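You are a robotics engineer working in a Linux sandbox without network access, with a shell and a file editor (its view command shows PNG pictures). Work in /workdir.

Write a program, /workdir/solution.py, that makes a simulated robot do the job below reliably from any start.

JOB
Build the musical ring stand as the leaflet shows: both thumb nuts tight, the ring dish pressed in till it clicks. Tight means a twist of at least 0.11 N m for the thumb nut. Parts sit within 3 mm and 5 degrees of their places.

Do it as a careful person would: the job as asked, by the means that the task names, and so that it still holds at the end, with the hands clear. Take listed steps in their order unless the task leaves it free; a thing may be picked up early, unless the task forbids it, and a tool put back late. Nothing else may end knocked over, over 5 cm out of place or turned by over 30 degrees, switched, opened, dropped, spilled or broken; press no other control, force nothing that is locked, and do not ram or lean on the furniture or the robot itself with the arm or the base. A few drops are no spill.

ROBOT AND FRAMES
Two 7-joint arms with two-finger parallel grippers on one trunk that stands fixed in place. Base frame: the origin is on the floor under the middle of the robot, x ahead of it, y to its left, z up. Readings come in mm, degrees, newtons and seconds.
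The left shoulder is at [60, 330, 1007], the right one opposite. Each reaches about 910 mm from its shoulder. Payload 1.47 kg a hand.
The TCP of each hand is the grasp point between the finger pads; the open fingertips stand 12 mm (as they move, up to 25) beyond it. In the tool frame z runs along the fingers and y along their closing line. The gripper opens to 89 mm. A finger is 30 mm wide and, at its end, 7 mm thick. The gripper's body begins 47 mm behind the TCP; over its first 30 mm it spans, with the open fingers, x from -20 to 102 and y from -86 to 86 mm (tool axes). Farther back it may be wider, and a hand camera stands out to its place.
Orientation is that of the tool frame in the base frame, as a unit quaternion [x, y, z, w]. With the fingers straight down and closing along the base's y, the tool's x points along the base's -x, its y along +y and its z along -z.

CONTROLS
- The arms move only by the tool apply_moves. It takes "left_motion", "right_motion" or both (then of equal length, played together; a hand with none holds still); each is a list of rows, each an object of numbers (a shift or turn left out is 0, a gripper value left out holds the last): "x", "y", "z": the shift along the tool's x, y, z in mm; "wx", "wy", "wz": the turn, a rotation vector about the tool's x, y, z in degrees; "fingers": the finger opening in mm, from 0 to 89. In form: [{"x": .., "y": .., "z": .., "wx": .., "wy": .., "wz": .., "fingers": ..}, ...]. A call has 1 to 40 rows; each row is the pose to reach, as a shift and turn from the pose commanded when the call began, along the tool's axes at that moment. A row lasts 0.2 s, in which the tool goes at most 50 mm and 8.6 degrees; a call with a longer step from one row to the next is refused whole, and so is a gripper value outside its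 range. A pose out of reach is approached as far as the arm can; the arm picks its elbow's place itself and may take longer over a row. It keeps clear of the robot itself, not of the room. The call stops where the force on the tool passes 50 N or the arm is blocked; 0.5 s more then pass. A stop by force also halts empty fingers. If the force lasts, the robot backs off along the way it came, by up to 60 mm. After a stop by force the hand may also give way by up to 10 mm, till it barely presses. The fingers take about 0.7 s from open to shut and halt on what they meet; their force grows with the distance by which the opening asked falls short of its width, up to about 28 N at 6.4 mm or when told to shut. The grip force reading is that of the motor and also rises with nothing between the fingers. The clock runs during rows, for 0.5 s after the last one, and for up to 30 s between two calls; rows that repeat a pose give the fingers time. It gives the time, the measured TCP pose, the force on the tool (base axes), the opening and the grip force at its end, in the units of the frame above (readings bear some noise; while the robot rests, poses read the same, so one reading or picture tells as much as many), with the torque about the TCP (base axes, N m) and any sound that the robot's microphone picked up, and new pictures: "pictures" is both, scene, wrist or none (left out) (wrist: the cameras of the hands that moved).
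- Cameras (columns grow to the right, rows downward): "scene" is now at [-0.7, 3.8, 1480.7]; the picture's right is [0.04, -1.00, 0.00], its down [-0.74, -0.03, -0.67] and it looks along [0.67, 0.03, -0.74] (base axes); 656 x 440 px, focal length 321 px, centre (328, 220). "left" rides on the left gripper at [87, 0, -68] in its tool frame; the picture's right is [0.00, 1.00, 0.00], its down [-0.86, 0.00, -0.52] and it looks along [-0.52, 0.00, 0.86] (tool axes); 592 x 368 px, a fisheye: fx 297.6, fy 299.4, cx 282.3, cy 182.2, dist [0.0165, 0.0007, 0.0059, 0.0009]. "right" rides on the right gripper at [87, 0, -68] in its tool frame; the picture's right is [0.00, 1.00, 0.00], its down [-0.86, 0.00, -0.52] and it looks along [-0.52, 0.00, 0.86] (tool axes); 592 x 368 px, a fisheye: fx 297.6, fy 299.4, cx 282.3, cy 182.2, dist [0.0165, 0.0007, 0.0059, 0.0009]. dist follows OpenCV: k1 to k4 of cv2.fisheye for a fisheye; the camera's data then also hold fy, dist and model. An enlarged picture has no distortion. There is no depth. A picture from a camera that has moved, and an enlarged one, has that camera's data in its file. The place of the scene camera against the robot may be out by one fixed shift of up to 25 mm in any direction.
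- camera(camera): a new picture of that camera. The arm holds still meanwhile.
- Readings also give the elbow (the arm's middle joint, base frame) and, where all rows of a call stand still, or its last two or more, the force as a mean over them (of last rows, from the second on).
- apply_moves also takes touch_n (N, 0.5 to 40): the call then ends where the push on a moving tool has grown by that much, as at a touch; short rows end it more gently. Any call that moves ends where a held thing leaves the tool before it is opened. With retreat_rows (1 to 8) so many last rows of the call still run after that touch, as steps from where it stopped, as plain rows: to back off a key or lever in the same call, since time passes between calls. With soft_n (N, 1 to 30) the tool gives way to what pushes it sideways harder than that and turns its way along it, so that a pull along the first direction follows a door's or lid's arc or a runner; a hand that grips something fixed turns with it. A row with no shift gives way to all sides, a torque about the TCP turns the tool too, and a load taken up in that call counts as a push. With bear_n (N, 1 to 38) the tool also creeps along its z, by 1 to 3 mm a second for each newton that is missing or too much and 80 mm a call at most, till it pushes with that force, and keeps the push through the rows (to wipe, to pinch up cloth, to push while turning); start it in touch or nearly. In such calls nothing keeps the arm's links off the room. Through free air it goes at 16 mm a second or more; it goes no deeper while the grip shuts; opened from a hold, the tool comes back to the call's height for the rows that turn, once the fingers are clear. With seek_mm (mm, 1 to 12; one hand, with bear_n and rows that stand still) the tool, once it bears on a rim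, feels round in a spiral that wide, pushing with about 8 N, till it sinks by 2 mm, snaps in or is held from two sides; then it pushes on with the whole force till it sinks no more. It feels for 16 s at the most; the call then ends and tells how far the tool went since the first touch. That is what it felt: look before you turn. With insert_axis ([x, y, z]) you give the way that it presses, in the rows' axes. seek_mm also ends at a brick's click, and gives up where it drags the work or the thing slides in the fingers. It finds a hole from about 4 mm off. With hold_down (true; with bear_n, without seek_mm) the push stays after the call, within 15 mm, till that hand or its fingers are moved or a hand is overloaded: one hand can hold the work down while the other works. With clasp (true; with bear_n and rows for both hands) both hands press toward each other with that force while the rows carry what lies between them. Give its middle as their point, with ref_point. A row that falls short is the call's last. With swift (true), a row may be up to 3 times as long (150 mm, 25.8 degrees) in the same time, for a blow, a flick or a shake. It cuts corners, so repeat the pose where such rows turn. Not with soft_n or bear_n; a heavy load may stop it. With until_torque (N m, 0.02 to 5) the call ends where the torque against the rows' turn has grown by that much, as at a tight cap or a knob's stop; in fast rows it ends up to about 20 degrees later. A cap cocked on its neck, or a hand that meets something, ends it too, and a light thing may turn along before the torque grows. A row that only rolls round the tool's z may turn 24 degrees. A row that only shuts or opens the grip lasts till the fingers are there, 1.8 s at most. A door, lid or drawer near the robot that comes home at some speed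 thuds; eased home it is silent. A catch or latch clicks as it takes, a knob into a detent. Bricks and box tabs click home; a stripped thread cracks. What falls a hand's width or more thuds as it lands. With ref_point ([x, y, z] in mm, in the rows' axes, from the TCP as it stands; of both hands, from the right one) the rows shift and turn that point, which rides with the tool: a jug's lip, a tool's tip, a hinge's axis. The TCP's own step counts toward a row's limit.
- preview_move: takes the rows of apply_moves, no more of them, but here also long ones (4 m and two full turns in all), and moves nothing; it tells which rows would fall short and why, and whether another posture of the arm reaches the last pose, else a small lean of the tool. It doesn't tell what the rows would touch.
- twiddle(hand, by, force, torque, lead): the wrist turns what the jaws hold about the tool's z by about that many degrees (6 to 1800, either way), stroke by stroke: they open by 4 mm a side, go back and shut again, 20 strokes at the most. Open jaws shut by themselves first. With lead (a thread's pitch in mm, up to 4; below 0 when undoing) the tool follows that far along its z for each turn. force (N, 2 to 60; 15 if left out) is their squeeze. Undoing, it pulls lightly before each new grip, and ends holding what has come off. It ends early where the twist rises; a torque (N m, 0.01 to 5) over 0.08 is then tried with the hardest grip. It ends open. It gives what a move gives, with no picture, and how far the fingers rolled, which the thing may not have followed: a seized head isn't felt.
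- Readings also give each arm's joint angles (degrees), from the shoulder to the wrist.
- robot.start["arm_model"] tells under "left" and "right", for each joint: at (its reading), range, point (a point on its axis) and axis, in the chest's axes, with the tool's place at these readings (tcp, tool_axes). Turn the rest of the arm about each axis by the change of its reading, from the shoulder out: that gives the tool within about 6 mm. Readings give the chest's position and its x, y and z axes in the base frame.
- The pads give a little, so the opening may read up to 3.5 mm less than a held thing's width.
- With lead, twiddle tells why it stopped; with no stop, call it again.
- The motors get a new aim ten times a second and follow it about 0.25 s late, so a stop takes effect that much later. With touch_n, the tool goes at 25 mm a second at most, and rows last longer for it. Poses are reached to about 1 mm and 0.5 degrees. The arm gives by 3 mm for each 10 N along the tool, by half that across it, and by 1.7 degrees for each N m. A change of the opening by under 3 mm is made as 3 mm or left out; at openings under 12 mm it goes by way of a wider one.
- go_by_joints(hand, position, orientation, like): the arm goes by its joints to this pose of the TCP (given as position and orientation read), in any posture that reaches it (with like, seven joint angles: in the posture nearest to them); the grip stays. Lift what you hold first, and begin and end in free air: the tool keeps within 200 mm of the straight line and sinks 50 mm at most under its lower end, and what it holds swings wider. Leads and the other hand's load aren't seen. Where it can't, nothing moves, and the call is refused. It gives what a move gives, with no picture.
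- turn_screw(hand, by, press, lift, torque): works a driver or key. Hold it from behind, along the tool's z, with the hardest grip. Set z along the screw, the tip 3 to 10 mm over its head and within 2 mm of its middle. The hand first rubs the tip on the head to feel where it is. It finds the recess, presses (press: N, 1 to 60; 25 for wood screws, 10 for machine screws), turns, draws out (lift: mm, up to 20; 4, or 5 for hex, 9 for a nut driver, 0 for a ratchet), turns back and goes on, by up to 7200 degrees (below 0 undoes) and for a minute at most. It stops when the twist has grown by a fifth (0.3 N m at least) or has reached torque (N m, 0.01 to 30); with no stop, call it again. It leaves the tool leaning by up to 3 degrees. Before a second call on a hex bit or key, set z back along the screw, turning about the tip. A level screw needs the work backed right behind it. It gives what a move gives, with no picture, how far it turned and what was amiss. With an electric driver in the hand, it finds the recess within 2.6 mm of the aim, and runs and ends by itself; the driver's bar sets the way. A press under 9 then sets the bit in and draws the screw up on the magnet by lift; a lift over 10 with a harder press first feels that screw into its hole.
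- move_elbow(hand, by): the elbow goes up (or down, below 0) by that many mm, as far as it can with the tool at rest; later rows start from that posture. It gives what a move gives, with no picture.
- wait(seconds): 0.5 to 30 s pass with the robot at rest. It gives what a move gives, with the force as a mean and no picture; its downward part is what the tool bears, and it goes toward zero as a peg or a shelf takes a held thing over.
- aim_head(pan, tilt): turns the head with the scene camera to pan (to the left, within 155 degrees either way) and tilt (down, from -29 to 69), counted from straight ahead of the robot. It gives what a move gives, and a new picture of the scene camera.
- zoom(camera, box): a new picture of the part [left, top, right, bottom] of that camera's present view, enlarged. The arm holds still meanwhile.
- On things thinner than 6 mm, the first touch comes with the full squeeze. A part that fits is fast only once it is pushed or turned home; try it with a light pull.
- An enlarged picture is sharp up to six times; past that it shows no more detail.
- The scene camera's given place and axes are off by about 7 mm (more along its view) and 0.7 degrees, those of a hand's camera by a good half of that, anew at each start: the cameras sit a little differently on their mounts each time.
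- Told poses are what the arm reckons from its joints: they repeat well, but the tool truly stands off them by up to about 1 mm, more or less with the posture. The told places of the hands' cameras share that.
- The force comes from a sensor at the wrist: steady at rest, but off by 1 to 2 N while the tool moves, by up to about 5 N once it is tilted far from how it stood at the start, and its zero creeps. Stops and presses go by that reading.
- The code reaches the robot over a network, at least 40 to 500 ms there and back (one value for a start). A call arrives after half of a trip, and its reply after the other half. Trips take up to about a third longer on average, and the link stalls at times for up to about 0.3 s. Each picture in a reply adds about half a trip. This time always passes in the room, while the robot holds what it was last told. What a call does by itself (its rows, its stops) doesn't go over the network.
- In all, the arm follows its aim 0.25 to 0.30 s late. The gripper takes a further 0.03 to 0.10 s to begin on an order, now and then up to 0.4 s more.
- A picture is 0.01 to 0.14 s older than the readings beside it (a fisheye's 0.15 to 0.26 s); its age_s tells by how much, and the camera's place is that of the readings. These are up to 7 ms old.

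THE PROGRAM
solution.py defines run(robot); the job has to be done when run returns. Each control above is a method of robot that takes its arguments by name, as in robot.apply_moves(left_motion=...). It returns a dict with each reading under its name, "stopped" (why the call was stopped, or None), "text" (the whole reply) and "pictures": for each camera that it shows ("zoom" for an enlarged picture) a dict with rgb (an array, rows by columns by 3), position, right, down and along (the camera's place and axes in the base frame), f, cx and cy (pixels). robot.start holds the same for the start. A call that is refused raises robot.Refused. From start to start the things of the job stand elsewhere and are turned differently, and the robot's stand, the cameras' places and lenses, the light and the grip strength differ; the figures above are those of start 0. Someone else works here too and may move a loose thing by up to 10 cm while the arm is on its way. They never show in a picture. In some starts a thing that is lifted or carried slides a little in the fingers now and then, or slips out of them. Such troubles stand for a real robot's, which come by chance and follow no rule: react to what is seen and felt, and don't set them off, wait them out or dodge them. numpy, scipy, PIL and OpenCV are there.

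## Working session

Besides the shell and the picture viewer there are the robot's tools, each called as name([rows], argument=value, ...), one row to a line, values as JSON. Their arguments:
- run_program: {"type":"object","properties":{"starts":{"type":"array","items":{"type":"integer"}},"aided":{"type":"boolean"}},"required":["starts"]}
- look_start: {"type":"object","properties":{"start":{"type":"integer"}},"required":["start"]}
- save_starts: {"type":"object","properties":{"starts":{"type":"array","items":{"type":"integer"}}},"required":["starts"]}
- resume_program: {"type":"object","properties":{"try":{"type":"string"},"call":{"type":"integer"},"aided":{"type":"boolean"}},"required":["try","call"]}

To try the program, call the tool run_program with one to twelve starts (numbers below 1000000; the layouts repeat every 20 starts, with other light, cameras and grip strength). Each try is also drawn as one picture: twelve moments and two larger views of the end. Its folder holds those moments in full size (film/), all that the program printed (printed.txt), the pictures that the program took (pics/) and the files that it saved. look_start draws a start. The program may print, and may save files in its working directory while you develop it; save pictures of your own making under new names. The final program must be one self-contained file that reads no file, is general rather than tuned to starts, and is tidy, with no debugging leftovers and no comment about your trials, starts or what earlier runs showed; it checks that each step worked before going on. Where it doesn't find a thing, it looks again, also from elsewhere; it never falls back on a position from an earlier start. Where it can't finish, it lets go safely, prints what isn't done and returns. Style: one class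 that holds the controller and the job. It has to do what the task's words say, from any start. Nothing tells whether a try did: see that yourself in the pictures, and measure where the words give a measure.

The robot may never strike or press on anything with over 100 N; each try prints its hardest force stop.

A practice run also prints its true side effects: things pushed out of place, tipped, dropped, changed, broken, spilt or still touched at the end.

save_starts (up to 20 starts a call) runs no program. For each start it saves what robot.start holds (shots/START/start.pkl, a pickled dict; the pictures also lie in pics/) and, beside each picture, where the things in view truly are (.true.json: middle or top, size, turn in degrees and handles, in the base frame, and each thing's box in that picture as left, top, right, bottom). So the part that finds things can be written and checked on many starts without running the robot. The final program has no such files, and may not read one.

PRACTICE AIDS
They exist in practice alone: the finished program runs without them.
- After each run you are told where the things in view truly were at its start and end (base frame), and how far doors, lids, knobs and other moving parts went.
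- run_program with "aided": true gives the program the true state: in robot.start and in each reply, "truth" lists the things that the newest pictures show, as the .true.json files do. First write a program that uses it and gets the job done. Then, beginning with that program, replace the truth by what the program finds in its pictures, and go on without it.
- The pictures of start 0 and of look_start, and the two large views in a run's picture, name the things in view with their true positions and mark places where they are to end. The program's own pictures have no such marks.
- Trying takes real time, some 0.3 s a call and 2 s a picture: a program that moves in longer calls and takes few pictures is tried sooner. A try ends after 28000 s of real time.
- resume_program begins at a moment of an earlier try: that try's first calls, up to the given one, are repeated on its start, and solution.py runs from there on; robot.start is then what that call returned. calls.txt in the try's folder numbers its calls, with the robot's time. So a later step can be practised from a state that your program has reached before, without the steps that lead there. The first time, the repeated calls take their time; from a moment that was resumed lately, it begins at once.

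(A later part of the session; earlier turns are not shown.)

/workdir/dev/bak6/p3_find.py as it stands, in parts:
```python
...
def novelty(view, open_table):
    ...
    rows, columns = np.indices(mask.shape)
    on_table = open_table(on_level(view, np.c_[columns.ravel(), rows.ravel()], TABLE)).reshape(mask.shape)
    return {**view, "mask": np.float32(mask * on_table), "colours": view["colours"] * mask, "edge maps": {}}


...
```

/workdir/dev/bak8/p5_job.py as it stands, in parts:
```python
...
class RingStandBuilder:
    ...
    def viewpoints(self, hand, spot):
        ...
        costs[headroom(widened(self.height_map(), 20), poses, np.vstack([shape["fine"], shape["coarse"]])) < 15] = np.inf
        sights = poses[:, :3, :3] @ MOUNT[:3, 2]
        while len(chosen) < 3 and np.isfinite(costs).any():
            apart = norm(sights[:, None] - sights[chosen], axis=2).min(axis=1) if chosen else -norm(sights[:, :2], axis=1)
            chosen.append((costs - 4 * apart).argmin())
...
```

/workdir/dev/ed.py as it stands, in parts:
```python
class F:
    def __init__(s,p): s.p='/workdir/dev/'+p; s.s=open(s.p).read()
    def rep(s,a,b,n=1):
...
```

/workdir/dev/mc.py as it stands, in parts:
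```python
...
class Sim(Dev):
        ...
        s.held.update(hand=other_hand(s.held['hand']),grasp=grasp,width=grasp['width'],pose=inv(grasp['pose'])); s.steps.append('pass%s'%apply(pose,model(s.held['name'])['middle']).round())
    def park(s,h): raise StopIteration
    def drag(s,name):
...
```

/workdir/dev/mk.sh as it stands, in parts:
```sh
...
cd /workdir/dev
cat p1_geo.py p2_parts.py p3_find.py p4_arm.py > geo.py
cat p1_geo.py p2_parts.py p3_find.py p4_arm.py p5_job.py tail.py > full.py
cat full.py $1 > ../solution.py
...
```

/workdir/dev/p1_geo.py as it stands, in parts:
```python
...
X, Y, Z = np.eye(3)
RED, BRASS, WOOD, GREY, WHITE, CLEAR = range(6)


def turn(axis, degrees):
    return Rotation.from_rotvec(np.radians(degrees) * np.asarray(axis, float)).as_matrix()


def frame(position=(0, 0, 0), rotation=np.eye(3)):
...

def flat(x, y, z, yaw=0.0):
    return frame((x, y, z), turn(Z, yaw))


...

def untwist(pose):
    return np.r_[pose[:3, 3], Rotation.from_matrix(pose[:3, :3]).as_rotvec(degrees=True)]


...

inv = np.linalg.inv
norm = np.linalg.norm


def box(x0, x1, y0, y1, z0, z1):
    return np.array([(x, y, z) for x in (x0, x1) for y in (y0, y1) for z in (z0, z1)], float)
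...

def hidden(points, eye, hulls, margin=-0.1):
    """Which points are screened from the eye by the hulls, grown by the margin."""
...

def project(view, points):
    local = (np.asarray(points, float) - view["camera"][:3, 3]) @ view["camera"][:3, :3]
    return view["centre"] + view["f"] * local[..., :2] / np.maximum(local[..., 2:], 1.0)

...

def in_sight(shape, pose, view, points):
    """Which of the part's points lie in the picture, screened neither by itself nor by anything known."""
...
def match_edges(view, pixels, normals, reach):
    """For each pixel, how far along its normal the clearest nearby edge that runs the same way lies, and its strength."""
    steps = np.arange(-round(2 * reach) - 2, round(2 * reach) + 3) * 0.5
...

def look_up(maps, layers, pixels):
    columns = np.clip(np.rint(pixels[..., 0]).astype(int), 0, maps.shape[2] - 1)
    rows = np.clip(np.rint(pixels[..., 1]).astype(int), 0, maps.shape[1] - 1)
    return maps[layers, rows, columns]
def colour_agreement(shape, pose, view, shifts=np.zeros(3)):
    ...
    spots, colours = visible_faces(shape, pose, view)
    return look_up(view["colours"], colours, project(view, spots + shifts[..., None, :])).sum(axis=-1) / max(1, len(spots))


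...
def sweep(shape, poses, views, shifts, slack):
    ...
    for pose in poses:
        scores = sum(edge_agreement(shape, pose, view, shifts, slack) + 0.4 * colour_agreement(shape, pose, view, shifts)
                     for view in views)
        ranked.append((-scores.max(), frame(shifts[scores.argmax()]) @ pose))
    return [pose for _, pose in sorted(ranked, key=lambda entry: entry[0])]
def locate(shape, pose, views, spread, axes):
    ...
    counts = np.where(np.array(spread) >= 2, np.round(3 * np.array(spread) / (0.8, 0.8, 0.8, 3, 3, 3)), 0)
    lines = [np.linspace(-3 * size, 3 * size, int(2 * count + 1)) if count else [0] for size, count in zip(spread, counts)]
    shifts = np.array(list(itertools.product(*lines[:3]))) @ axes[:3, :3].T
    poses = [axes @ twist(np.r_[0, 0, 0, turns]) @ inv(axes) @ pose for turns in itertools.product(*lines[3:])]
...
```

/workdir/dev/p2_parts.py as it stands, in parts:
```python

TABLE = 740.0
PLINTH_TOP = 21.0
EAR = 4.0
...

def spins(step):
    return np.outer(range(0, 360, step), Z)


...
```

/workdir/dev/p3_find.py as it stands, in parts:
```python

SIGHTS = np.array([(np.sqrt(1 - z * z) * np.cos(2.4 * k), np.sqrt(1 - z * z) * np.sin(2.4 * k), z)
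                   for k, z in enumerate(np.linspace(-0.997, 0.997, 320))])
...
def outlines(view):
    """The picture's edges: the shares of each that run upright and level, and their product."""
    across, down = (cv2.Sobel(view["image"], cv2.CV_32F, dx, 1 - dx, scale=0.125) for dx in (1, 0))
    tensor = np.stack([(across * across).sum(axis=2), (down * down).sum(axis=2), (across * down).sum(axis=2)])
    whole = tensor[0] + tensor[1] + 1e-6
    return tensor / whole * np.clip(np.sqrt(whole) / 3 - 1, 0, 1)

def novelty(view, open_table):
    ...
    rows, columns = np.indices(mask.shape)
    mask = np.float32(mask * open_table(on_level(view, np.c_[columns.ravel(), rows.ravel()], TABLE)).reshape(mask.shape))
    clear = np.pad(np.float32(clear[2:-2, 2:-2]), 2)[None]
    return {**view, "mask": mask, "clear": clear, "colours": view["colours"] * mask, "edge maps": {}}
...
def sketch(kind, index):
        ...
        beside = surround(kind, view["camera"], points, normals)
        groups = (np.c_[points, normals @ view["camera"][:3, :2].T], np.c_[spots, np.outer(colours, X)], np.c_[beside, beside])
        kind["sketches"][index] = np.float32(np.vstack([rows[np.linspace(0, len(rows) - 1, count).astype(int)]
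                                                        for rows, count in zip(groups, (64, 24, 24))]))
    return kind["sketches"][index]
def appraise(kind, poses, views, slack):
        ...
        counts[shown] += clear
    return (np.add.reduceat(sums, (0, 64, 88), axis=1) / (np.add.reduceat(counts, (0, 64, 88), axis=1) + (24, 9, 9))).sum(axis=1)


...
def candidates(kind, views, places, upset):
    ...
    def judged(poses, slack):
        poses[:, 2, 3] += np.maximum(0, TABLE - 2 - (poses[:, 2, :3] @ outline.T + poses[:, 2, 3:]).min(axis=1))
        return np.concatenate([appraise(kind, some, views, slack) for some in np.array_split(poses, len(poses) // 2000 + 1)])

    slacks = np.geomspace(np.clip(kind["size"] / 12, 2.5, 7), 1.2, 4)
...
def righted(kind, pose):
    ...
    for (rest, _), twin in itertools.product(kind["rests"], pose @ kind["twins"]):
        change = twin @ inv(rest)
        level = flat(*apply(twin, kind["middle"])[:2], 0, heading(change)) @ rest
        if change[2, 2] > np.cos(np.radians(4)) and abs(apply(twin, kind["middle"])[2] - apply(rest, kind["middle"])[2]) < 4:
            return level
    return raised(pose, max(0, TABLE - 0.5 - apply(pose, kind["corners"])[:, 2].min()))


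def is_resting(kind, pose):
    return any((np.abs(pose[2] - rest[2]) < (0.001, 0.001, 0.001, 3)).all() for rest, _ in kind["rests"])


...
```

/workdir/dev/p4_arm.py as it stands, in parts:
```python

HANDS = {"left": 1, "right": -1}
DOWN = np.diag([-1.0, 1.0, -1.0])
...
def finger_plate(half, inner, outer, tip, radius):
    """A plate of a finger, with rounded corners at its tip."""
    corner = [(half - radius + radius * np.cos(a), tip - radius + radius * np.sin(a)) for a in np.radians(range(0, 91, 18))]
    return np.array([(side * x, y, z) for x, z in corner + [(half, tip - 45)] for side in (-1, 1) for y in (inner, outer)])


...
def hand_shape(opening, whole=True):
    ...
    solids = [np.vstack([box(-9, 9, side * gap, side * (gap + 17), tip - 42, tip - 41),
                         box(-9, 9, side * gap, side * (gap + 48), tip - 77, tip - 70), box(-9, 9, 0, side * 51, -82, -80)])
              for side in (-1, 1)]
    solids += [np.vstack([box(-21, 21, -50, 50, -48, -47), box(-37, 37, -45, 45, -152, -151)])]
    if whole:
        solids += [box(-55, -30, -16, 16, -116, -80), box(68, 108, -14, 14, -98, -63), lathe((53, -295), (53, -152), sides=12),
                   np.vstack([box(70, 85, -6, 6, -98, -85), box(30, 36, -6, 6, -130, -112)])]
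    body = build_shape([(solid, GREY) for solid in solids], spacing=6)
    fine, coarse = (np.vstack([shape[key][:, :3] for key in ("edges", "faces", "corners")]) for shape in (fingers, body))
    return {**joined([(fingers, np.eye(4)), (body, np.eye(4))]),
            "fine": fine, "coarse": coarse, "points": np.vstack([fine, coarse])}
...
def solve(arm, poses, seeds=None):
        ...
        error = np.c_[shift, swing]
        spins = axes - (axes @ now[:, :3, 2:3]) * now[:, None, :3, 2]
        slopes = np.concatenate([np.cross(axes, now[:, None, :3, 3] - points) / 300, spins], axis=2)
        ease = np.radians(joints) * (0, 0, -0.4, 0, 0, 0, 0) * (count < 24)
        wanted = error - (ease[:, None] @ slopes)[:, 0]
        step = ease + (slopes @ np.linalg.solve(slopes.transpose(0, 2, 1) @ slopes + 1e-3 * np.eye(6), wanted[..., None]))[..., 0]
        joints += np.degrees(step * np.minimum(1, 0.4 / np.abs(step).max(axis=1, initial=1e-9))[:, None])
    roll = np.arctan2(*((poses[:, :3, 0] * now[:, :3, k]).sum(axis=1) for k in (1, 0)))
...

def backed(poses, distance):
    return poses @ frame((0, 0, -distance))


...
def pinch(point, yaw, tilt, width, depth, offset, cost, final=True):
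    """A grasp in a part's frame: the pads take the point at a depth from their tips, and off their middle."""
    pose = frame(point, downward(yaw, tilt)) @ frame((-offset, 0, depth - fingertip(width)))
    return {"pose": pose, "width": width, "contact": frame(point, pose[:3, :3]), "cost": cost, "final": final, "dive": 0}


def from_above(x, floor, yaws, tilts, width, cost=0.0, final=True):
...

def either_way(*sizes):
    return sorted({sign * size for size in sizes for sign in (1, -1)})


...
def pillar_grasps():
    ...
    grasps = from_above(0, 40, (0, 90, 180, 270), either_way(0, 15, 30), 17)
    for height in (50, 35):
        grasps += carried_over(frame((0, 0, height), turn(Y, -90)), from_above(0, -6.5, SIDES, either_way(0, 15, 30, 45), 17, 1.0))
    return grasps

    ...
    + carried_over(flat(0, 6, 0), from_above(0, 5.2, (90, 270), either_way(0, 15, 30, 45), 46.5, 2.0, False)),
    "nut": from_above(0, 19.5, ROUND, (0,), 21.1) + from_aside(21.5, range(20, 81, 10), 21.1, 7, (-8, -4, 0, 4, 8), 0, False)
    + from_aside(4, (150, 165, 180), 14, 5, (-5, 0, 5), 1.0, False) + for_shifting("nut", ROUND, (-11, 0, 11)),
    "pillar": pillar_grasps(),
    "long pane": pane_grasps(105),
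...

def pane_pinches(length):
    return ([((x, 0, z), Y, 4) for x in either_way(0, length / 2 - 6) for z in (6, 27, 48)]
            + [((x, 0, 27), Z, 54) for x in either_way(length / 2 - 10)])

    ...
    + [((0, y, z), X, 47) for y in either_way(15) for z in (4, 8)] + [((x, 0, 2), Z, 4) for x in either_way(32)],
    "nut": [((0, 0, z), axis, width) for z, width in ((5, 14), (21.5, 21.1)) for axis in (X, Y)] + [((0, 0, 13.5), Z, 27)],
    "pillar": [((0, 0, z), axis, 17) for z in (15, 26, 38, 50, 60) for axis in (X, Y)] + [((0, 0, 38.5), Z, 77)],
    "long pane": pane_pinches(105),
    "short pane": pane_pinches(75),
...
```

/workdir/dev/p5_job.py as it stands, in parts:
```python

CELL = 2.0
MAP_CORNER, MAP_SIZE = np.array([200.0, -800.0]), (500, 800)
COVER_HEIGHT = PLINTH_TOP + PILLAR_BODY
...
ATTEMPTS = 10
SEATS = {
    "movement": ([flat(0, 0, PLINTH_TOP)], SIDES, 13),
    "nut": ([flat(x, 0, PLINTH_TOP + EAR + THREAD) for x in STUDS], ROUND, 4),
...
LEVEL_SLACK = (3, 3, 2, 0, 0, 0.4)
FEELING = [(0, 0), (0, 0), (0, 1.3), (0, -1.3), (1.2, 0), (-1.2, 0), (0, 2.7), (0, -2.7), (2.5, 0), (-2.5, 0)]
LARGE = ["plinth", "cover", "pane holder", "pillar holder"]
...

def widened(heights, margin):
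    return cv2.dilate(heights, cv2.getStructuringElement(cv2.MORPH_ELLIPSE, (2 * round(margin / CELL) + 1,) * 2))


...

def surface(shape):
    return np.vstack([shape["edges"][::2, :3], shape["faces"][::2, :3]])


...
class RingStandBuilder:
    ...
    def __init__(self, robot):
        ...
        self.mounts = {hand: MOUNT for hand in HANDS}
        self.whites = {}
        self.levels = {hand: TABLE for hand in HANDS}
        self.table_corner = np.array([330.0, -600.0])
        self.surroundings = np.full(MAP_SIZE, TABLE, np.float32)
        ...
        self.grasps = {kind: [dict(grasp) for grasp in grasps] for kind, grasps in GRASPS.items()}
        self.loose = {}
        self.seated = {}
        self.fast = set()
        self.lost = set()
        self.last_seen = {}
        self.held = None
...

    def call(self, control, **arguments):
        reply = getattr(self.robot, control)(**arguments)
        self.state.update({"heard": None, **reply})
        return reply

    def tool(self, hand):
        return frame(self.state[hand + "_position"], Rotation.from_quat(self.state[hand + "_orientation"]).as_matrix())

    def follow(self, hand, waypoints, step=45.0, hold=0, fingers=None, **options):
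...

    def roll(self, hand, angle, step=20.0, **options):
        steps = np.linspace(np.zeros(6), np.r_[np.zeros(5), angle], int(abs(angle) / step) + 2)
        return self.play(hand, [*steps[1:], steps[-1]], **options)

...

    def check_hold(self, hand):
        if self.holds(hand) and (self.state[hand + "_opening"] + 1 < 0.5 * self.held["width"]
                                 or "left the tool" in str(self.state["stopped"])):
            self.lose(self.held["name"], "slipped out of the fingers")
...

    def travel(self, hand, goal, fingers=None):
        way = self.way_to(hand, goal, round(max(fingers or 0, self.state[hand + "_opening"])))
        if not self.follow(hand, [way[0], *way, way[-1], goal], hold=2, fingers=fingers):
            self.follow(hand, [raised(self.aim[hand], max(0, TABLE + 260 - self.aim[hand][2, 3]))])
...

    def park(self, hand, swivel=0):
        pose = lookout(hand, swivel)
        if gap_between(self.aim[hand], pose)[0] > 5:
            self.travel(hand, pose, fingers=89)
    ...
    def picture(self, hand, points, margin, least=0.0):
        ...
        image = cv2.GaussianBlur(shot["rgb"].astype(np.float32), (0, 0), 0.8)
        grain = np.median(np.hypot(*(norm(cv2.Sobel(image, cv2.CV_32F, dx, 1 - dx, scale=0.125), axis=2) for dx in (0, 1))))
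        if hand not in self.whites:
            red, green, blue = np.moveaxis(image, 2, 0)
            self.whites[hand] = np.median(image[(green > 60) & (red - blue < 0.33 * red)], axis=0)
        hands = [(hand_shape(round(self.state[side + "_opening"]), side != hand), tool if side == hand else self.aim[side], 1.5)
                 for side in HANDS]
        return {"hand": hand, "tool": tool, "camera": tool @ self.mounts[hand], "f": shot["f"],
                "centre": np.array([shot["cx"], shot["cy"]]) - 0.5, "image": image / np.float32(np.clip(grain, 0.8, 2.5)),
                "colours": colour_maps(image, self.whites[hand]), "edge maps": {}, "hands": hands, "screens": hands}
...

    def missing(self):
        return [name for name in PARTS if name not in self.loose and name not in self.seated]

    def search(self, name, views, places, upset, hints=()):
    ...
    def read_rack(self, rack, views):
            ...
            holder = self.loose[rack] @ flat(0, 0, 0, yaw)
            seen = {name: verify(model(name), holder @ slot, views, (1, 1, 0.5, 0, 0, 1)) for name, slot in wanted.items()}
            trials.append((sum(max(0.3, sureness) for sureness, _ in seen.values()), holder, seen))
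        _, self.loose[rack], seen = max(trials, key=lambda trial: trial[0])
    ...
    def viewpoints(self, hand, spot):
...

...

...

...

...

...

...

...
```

```bash
cd /workdir/dev && cat > /tmp/e4.py <<'E'
import sys; sys.path.insert(0,'/workdir/dev')
from ed import F
f=F('p1_geo.py')
f.s='''"""Builds the musical ring stand with two arms, going by the hands' cameras and by touch.

Parts are found by fitting models of their edges to enlarged pictures. Grasps, and the regrasps or handovers that
they call for, are planned over a height map of the table. Each part is lined up over its seat with both cameras,
lowered by feel and inspected. A part that slips or is moved is looked for and picked up again.

Lengths are in mm and angles in degrees. A pose is a 4 x 4 matrix, in the base frame unless said otherwise.
"""
'''+f.s
f.rep('''RED, BRASS, WOOD, GREY, WHITE, CLEAR = range(6)


''','''RED, BRASS, WOOD, GREY, WHITE, CLEAR = range(6)
inv, norm = np.linalg.inv, np.linalg.norm


# Poses and solids

''')
f.rep('''inv = np.linalg.inv
norm = np.linalg.norm


''','')
f.rep('''def flat(x, y, z, yaw=0.0):
''','''def flat(x, y, z, yaw=0.0):
    """An upright pose."""
''')
f.rep('''def untwist(pose):
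''','''def untwist(pose):
    """The shift and the rotation vector of a pose."""
''')
f.rep('''def hidden(points, eye''','''# Fitting models to pictures

def hidden(points, eye''')
f.rep('''def project(view, points):
''','''def project(view, points):
    """The pixels at which points show in a view."""
''')
f.rep('"""For each pixel, how far along its normal the clearest nearby edge that runs the same way lies, and its strength."""','"""For each pixel, how far along its normal the clearest edge that runs the same way lies, and its strength."""')
f.rep('''def look_up(maps, layers, pixels):
''','''def look_up(maps, layers, pixels):
    """The values that some layers of a stack of maps have at the pixels."""
''')
f.rep('''    return look_up(view["colours"], colours, project(view, spots + shifts[..., None, :])).sum(axis=-1) / max(1, len(spots))
''','''    pixels = project(view, spots + shifts[..., None, :])
    return look_up(view["colours"], colours, pixels).sum(axis=-1) / max(1, len(spots))
''')
f.rep('''        scores = sum(edge_agreement(shape, pose, view, shifts, slack) + 0.4 * colour_agreement(shape, pose, view, shifts)
                     for view in views)
''','''        scores = sum(edge_agreement(shape, pose, view, shifts, slack) for view in views)
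        scores += 0.4 * sum(colour_agreement(shape, pose, view, shifts) for view in views)
''')
f.rep('''    lines = [np.linspace(-3 * size, 3 * size, int(2 * count + 1)) if count else [0] for size, count in zip(spread, counts)]
''','''    lines = [np.linspace(-3, 3, int(2 * count + 1)) * size if count else [0] for size, count in zip(spread, counts)]
''')
f.save()

f=F('p2_parts.py')
f.rep('''TABLE = 740.0
''','''# The parts of the kit

TABLE = 740.0
''')
f.rep('''def spins(step):
''','''def spins(step):
    """Rotation vectors for a full turn about z, in steps."""
''')
f.save()

f=F('p3_find.py')
f.rep('''SIGHTS = np''','''# Finding parts

SIGHTS = np''')
f.rep('''    mask = np.float32(mask * open_table(on_level(view, np.c_[columns.ravel(), rows.ravel()], TABLE)).reshape(mask.shape))
''','''    on_table = open_table(on_level(view, np.c_[columns.ravel(), rows.ravel()], TABLE))
    mask = np.float32(mask * on_table.reshape(mask.shape))
''')
f.rep('''        groups = (np.c_[points, normals @ view["camera"][:3, :2].T], np.c_[spots, np.outer(colours, X)], np.c_[beside, beside])
''','''        groups = (np.c_[points, normals @ view["camera"][:3, :2].T], np.c_[spots, np.outer(colours, X)],
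                  np.c_[beside, beside])
''')
f.rep('''    return (np.add.reduceat(sums, (0, 64, 88), axis=1) / (np.add.reduceat(counts, (0, 64, 88), axis=1) + (24, 9, 9))).sum(axis=1)
''','''    sums, counts = (np.add.reduceat(samples, (0, 64, 88), axis=1) for samples in (sums, counts))
    return (sums / (counts + (24, 9, 9))).sum(axis=1)
''')
f.rep('''        return np.concatenate([appraise(kind, some, views, slack) for some in np.array_split(poses, len(poses) // 2000 + 1)])
''','''        batches = np.array_split(poses, len(poses) // 2000 + 1)
        return np.concatenate([appraise(kind, batch, views, slack) for batch in batches])
''')
f.rep('''        change = twin @ inv(rest)
        level = flat(*apply(twin, kind["middle"])[:2], 0, heading(change)) @ rest
        if change[2, 2] > np.cos(np.radians(4)) and abs(apply(twin, kind["middle"])[2] - apply(rest, kind["middle"])[2]) < 4:
            return level
''','''        change, middle = twin @ inv(rest), apply(twin, kind["middle"])
        if change[2, 2] > np.cos(np.radians(4)) and abs(middle[2] - apply(rest, kind["middle"])[2]) < 4:
            return flat(*middle[:2], 0, heading(change)) @ rest
''')
f.rep('''def is_resting(kind, pose):
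''','''def is_resting(kind, pose):
    """Whether a pose is one of the part's ways of resting on the table."""
''')
f.save()

f=F('p4_arm.py')
f.rep('''HANDS = {''','''# Hands, arms and grasps

HANDS = {''')
f.rep('''    corner = [(half - radius + radius * np.cos(a), tip - radius + radius * np.sin(a)) for a in np.radians(range(0, 91, 18))]
    return np.array([(side * x, y, z) for x, z in corner + [(half, tip - 45)] for side in (-1, 1) for y in (inner, outer)])
''','''    angles = np.radians(range(0, 91, 18))
    outline = [*zip(half - radius + radius * np.cos(angles), tip - radius + radius * np.sin(angles)), (half, tip - 45)]
    return np.array([(side * x, y, z) for x, z in outline for side in (-1, 1) for y in (inner, outer)])
''')
f.rep('''                         box(-9, 9, side * gap, side * (gap + 48), tip - 77, tip - 70), box(-9, 9, 0, side * 51, -82, -80)])
              for side in (-1, 1)]
''','''                         box(-9, 9, side * gap, side * (gap + 48), tip - 77, tip - 70),
                         box(-9, 9, 0, side * 51, -82, -80)]) for side in (-1, 1)]
''')
f.rep('''box(68, 108, -14, 14, -98, -63), lathe((53, -295), (53, -152), sides=12),
''','''box(68, 108, -14, 14, -98, -63),
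                   lathe((53, -295), (53, -152), sides=12),
''')
f.rep('''    fine, coarse = (np.vstack([shape[key][:, :3] for key in ("edges", "faces", "corners")]) for shape in (fingers, body))
''','''    fine, coarse = (np.vstack([shape["edges"][:, :3], shape["faces"][:, :3], shape["corners"]])
                    for shape in (fingers, body))
''')
f.rep('''        spins = axes - (axes @ now[:, :3, 2:3]) * now[:, None, :3, 2]
        slopes = np.concatenate([np.cross(axes, now[:, None, :3, 3] - points) / 300, spins], axis=2)
''','''        tilts = axes - (axes @ now[:, :3, 2:3]) * now[:, None, :3, 2]
        slopes = np.concatenate([np.cross(axes, now[:, None, :3, 3] - points) / 300, tilts], axis=2)
''')
f.rep('''        step = ease + (slopes @ np.linalg.solve(slopes.transpose(0, 2, 1) @ slopes + 1e-3 * np.eye(6), wanted[..., None]))[..., 0]
''','''        damped = slopes.transpose(0, 2, 1) @ slopes + 1e-3 * np.eye(6)
        step = ease + (slopes @ np.linalg.solve(damped, wanted[..., None]))[..., 0]
''')
f.rep('''    """A grasp in a part's frame: the pads take the point at a depth from their tips, and off their middle."""
''','''    """A grasp in a part's frame: the pads take the point at a depth from their tips, and off their middle.

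    A final grasp is one by which the part may be built in; with a dive, the fingers go on down till they touch.
    """
''')
f.rep('''    return {"pose": pose, "width": width, "contact": frame(point, pose[:3, :3]), "cost": cost, "final": final, "dive": 0}
''','''    contact = frame(point, pose[:3, :3])
    return {"pose": pose, "width": width, "contact": contact, "cost": cost, "final": final, "dive": 0}
''')
f.rep('''    for height in (50, 35):
        grasps += carried_over(frame((0, 0, height), turn(Y, -90)), from_above(0, -6.5, SIDES, either_way(0, 15, 30, 45), 17, 1.0))
''','''    sideways = from_above(0, -6.5, SIDES, either_way(0, 15, 30, 45), 17, 1.0)
    for height in (50, 35):
        grasps += carried_over(frame((0, 0, height), turn(Y, -90)), sideways)
''')
f.rep('''    "nut": from_above(0, 19.5, ROUND, (0,), 21.1) + from_aside(21.5, range(20, 81, 10), 21.1, 7, (-8, -4, 0, 4, 8), 0, False)
''','''    "nut": from_above(0, 19.5, ROUND, (0,), 21.1)
    + from_aside(21.5, range(20, 81, 10), 21.1, 7, (-8, -4, 0, 4, 8), 0, False)
''')
f.rep('''for axis in (X, Y)] + [((0, 0, 13.5), Z, 27)],
''','''for axis in (X, Y)]
    + [((0, 0, 13.5), Z, 27)],
''')
f.rep('''def pane_pinches(length):
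''','''def pane_pinches(length):
    """Lines (point, direction, width) along which a pane can be pinched."""
''')
f.rep('''def backed(poses, distance):
''','''def backed(poses, distance):
    """The poses of the tool, drawn back along its fingers."""
''')
f.rep('''def either_way(*sizes):
''','''def either_way(*sizes):
    """The sizes, with both signs."""
''')
f.save()

f=F('p5_job.py')
f.rep('''CELL = 2.0
''','''# The table's map and the job

CELL = 2.0
''')
f.rep('''SEATS = {
''','''# For each kind of part: its places on the plinth, the yaws in which it fits, and how deep it goes in.
SEATS = {
''')
f.rep('''FEELING = [''','''# Offsets from a seat to try in turn while a part lands on the rim.
FEELING = [''')
f.rep('''def widened(heights, margin):
''','''def widened(heights, margin):
    """The height map with all things grown sideways by a margin."""
''')
f.rep('''def surface(shape):
''','''def surface(shape):
    """Points all over a model."""
''')
f.rep('''        grain = np.median(np.hypot(*(norm(cv2.Sobel(image, cv2.CV_32F, dx, 1 - dx, scale=0.125), axis=2) for dx in (0, 1))))
''','''        grain = np.float32(np.clip(np.median(np.hypot(*norm(gradients(image), axis=3))), 0.8, 2.5))
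''')
f.rep('''        hands = [(hand_shape(round(self.state[side + "_opening"]), side != hand), tool if side == hand else self.aim[side], 1.5)
                 for side in HANDS]
''','''        tools = {**self.aim, hand: tool}
        hands = [(hand_shape(round(self.state[side + "_opening"]), side != hand), tools[side], 1.5) for side in HANDS]
''')
f.rep('''"image": image / np.float32(np.clip(grain, 0.8, 2.5)),''','''"image": image / grain,''')
f.rep('''            seen = {name: verify(model(name), holder @ slot, views, (1, 1, 0.5, 0, 0, 1)) for name, slot in wanted.items()}
''','''            seen = {name: verify(model(name), holder @ slot, views, (1, 1, 0.5, 0, 0, 1))
                    for name, slot in wanted.items()}
''')
f.rep('''            apart = norm(sights[:, None] - sights[chosen], axis=2).min(axis=1) if chosen else -norm(sights[:, :2], axis=1)
            chosen.append((costs - 4 * apart).argmin())
            costs[chosen] = np.inf
''','''            chosen.append((costs - 4 * merits).argmin())
            costs[chosen] = np.inf
            merits = norm(sights[:, None] - sights[chosen], axis=2).min(axis=1)
''')
f.rep('''        sights, chosen = poses[:, :3, :3] @ MOUNT[:3, 2], []
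''','''        sights = poses[:, :3, :3] @ MOUNT[:3, 2]
        chosen, merits = [], -norm(sights[:, :2], axis=1)
''')
f.rep('''            shift, swing = gap_between(raised(seat, -depth), twins[np.einsum("nij,ij->n", twins[:, :3, :3], seat[:3, :3]).argmax()])
''','''            nearest = twins[(twins[:, :3, :3] * seat[:3, :3]).sum(axis=(1, 2)).argmax()]
            shift, swing = gap_between(raised(seat, -depth), nearest)
''')
f.rep('''            signs = (outlines(view)[:2].sum(axis=0) > 0.8) | ndimage.binary_erosion(view["colours"][WHITE] > 0.5, iterations=2)
''','''            paper = ndimage.binary_erosion(view["colours"][WHITE] > 0.5, iterations=2)
            signs = paper | (outlines(view)[:2].sum(axis=0) > 0.8)
''')
f.rep('''            spans = np.array([0] + [max(side.stop - side.start for side in sides) for sides in ndimage.find_objects(labels)])
''','''            boxes = ndimage.find_objects(labels)
            spans = np.array([0] + [max(side.stop - side.start for side in sides) for sides in boxes])
''')
f.rep('''            pose, share = locate(kind, pose, [view], (3, 3, 0.5, lean, lean, swivel), frame(apply(pose, kind["middle"])))
''','''            axes = frame(apply(pose, kind["middle"]))
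            pose, share = locate(kind, pose, [view], (3, 3, 0.5, lean, lean, swivel), axes)
''')
f.rep('''        points = np.vstack([apply(self.loose["plinth"], stand["corners"]), apply(self.parts()[name], model(name)["corners"])])
''','''        points = np.vstack([apply(self.loose["plinth"], stand["corners"]),
                            apply(self.parts()[name], model(name)["corners"])])
''')
f.rep('''            from_far, share = locate(model(name), from_near, [self.screened(far, name)], LEVEL_SLACK, frame(from_near[:3, 3]))
''','''            axes = frame(from_near[:3, 3])
            from_far, share = locate(model(name), from_near, [self.screened(far, name)], LEVEL_SLACK, axes)
''')
f.rep('''            room[free, k] = np.minimum(*(headroom(coarse, backed(tools[free, k], back), shape["coarse"]) for back in (0, 30))) - 4
''','''            rooms = [headroom(coarse, backed(tools[free, k], back), shape["coarse"]) for back in (0, 30)]
            room[free, k] = np.minimum(*rooms) - 4
''')
f.rep('''        fitting = np.where((gaps > 35) & (np.abs(axes @ axes.T) < 0.6), np.abs(axes @ axes.T) + 100 / (gaps + 1), np.inf)
''','''        aligned = np.abs(axes @ axes.T)
        fitting = np.where((gaps > 35) & (aligned < 0.6), aligned + 100 / (gaps + 1), np.inf)
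''')
f.rep('"""Feels its way to a grasp of a part at a pose, and grips. Gives how the part sits in the fingers, if it does."""','"""Feels its way to a grasp of a part at a pose, and grips. Gives how the part sits in the fingers, or None."""')
f.rep('''        return self.rate(self.held["name"], poses, [self.held["grasp"]], rise)[:, 0, list(HANDS).index(self.held["hand"])]
''','''        costs = self.rate(self.held["name"], poses, [self.held["grasp"]], rise)
        return costs[:, 0, list(HANDS).index(self.held["hand"])]
''')
f.rep('''            if is_in_the_way and alike and self.route(other, *wishes):
''','''            if not is_in_the_way:
                continue
            if alike and self.route(other, *wishes):
''')
f.rep('''            if is_in_the_way and not alike and self.route(''','''            if not alike and self.route(''')
f.rep('''"""Slides a part that can't be grasped into the open, with the fingertips on it. Tells whether there was a way."""''','''"""Slides a part that can't be grasped into the open, under the fingertips. Tells whether there was a way."""''')
f.rep('"""Brings the plinth to where both arms can work on it with room about it, after clearing small parts from there."""','"""Brings the plinth to where both arms have room to work on it, after clearing small parts from there."""')
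f.rep('''        margins = ((goals[:, None, :2, 3] + base[:, :2] @ goals[:, :2, :2].transpose(0, 2, 1)) - self.table_corner).min(axis=(1, 2))
''','''        footprints = goals[:, None, :2, 3] + base[:, :2] @ goals[:, :2, :2].transpose(0, 2, 1)
        margins = (footprints - self.table_corner).min(axis=(1, 2))
''')
f.rep('''        blocking = {name: headroom(widened(self.height_map(*(set(self.loose) - {name})), 36), goals, base) < -1 for name in small}
''','''        blocking = {name: headroom(widened(self.height_map(*(set(self.loose) - {name})), 36), goals, base) < -1
                    for name in small}
''')
f.rep('''        return frame(apply(self.parts()[name], (height + fingertip(opening)) * Z), downward(heading(self.aim[hand]) + 180))
''','''        position = apply(self.parts()[name], (height + fingertip(opening)) * Z)
        return frame(position, downward(heading(self.aim[hand]) + 180))
''')
f.rep('''    def call(self, control, **arguments):
''','''    def call(self, control, **arguments):
        """Uses one of the robot's controls and keeps its readings."""
''')
f.rep('''    def tool(self, hand):
''','''    def tool(self, hand):
        """The tool's pose as last read."""
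''')
f.rep('''    def roll(self, hand, angle, step=20.0, **options):
''','''    def roll(self, hand, angle, step=20.0, **options):
        """Turns the tool about its own z. Tells whether it turned all the way."""
''')
f.rep('''    def check_hold(self, hand):
''','''    def check_hold(self, hand):
        """Breaks off the step if the hand has lost its part."""
''')
f.rep('''    def travel(self, hand, goal, fingers=None):
''','''    def travel(self, hand, goal, fingers=None):
        """Takes the tool over all that is in the way to a pose, by the joints if it gets stuck."""
''')
f.rep('''    def park(self, hand, swivel=0):
''','''    def park(self, hand, swivel=0):
        """Takes a hand out of the other's way, to where it can watch."""
''')
f.rep('''    def missing(self):
''','''    def missing(self):
        """The parts whose place is not known."""
''')
f.rep('''    def open_table(self, points):
''','''    def open_table(self, points):
        """Which of the points lie over the table and clear of the surroundings."""
''')
f.rep('''    def find_table_corner(self, views):
''','''    def find_table_corner(self, views):
        """Finds the table's front and right edges."""
''')
f.rep('''    def let_go(self, hand, width):
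''','''    def let_go(self, hand, width):
        """Opens the fingers a little wider than the part, and draws them away."""
''')
f.rep('''    def build(self):
''','''    def build(self):
        """Does the whole job in the leaflet's order, and says how it ended."""
''')
f.rep('''        """Like cheapest_way; where the usual grasps won't do, it adds the best makeshift ones."""''','''        """Like cheapest_way, given its further arguments; where the usual grasps won't do, it adds makeshift ones."""''')
f.rep('''        """Gets a part into a hand that can take it to one of the goals, and gives that goal."""
''','''        """Gets a part into a hand that can take it to one of the goals, and gives that goal.

        The hand must be able to rise so far from there and, if final, hold the part as it is built in. The part is not
        put down on the way within the reserved outline.
        """
''')
f.rep('''        self.loose = {}
        self.seated = {}
        self.fast = set()
        self.lost = set()
''','''        self.loose = {}  # poses of the plinth, the holders and the parts that are still to be built in
        self.seated = {}  # poses, on the plinth, of the parts that are built in
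        self.fast = set()  # parts that are screwed tight or clicked in
        self.lost = set()  # parts that may lie in any pose
''')
f.rep('''        self.whites = {}
        self.levels = {hand: TABLE for hand in HANDS}
''','''        self.whites = {}  # how neutral grey looks to each camera
        self.levels = {hand: TABLE for hand in HANDS}  # the plinth's height as each hand reckons it
''')
f.save()

f=F('p1_geo.py')
f.rep('''def in_sight(''','''def gradients(image):
    """How a picture changes to the right and downward."""
    return [cv2.Sobel(image, cv2.CV_32F, dx, 1 - dx, scale=0.125) for dx in (1, 0)]


def in_sight(''')
f.rep('''(cv2.Sobel(view["image"], cv2.CV_32F, dx, 1 - dx, scale=0.125) for dx in (1, 0))''','gradients(view["image"])')
f.save()
f=F('p3_find.py')
f.rep('''(cv2.Sobel(view["image"], cv2.CV_32F, dx, 1 - dx, scale=0.125) for dx in (1, 0))''','gradients(view["image"])')
f.rep('''    """The picture's edges: the shares of each that run upright and level, and their product."""''','''    """The picture's edges: the shares of each that run upright and level."""''')
f.rep('''    tensor = np.stack([(across * across).sum(axis=2), (down * down).sum(axis=2), (across * down).sum(axis=2)])
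    whole = tensor[0] + tensor[1] + 1e-6
    return tensor / whole''','''    squares = np.stack([(across * across).sum(axis=2), (down * down).sum(axis=2)])
    whole = squares.sum(axis=0) + 1e-6
    return squares / whole''')
f.save()
f=F('p5_job.py'); f.rep('outlines(view)[:2].sum(axis=0)','outlines(view).sum(axis=0)'); f.save()
E
python3 /tmp/e4.py; sh mk.sh x1.py; for f in p1_geo.py p2_parts.py p3_find.py p4_arm.py p5_job.py; do awk -v f=$f 'length>120{print f":"NR": "$0}' $f; done; grep -n "outlines(" p*.py
cat > final.sh <<'E'
#!/bin/sh
cd /workdir/dev
cat p1_geo.py p2_parts.py p3_find.py p4_arm.py p5_job.py > ../solution.py
printf '\n\ndef run(robot):\n    RingStandBuilder(robot).build()\n' >> ../solution.py
E
cat > /tmp/unused.py <<'E'
import ast,re,collections
s=''.join(open(f'/workdir/dev/{p}.py').read() for p in 'p1_geo p2_parts p3_find p4_arm p5_job'.split())
t=ast.parse(s); c=collections.Counter(re.findall(r'\w+',s))
for n in ast.walk(t):
    if isinstance(n,(ast.FunctionDef,)) :
        if c[n.name]<2: print('unused def',n.name)
        loads={x.id for x in ast.walk(n) if isinstance(x,ast.Name) and isinstance(x.ctx,ast.Load)}
        st={x.id for x in ast.walk(n) if isinstance(x,ast.Name) and isinstance(x.ctx,ast.Store)}|{a.arg for a in n.args.args}
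        if st-loads-{'_'}: print(n.name,st-loads-{'_'})
for n in t.body:
    for x in ast.walk(n) if isinstance(n,(ast.Assign,ast.Import,ast.ImportFrom)) else ():
        nm=x.id if isinstance(x,ast.Name) and isinstance(x.ctx,ast.Store) else (x.asname or x.name) if isinstance(x,ast.alias) else None
        if nm and c[nm]<2: print('unused',nm)
E
python3 /tmp/unused.py
```

```text
p3_find.py:22:def outlines(view):
p3_find.py:234:    layers = [(cv2.dilate(outlines(view)[1 - axis], np.ones((3, 3))), unexplained(view, 3)) for view in views]
p5_job.py:467:            signs = paper | (outlines(view).sum(axis=0) > 0.8)
unused def __init__
unused def build
```

```bash
cd /workdir/dev && export OPENBLAS_NUM_THREADS=1 && timeout 550 python3 sim.py 0 7 2>&1 | tail -30 | cut -c1-400; timeout 200 python3 ht.py 034_start117 0 1 2>&1 | tail -5 | cut -c1-200
```

```text
Traceback (most recent call last):
  File "/workdir/dev/sim.py", line 11, in <module>
    if not attempt(b,n): b.steps.append('FAIL'+n)
           ~~~~~~~^^^^^
  File "/workdir/dev/mc.py", line 28, in attempt
    try: b.put_in(name)
         ~~~~~~~~^^^^^^
  File "/workdir/dev/full.py", line 2227, in put_in
    return super().put_in(name)
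           ~~~~~~~~~~~~~~^^^^^^
  File "/workdir/dev/full.py", line 1982, in put_in
    self.watch(other_hand(hand), name, plinth @ seat)
    ~~~~~~~~~~^^^^^^^^^^^^^^^^^^^^^^^^^^^^^^^^^^^^^^^
  File "/workdir/dev/full.py", line 1244, in watch
    self.park(hand, max((0, -25, 35), key=breadth) if "pane" in name else 0)
    ~~~~~~~~~^^^^^^^^^^^^^^^^^^^^^^^^^^^^^^^^^^^^^^^^^^^^^^^^^^^^^^^^^^^^^^^
TypeError: Sim.park() takes 2 positional arguments but 3 were given
117 516 cover 1.36/-1 -> 1.37/-1 6s 
117 591 dish 1.07/-1 -> 1.08/-1 7s 
117 625 dish 1.18/-1 -> 1.19/-1 4s 
```

```bash
cd /workdir/dev && export OPENBLAS_NUM_THREADS=1 && sed -i 's/def park(s, *hand)/def park(s,hand,swivel=0)/; s/def park(s,h)/def park(s,h,swivel=0)/' mc.py && grep -n "def park" mc.py && timeout 550 python3 sim.py 0 7 2>&1 | tail -30 | cut -c1-400
```

```text
13:    def park(s,h,swivel=0): raise StopIteration
0 [706.  94.] [544.   6.] reach 589 edge 49 gap 64 nutr plil | movr nutl nutl nutr   covl disr disr 40s
7 [ 592. -170.] [556. -42.] reach 620 edge 16 gap 32 nutr plir | movr movr nutr nutr nutr   covl disr disr 51s
```

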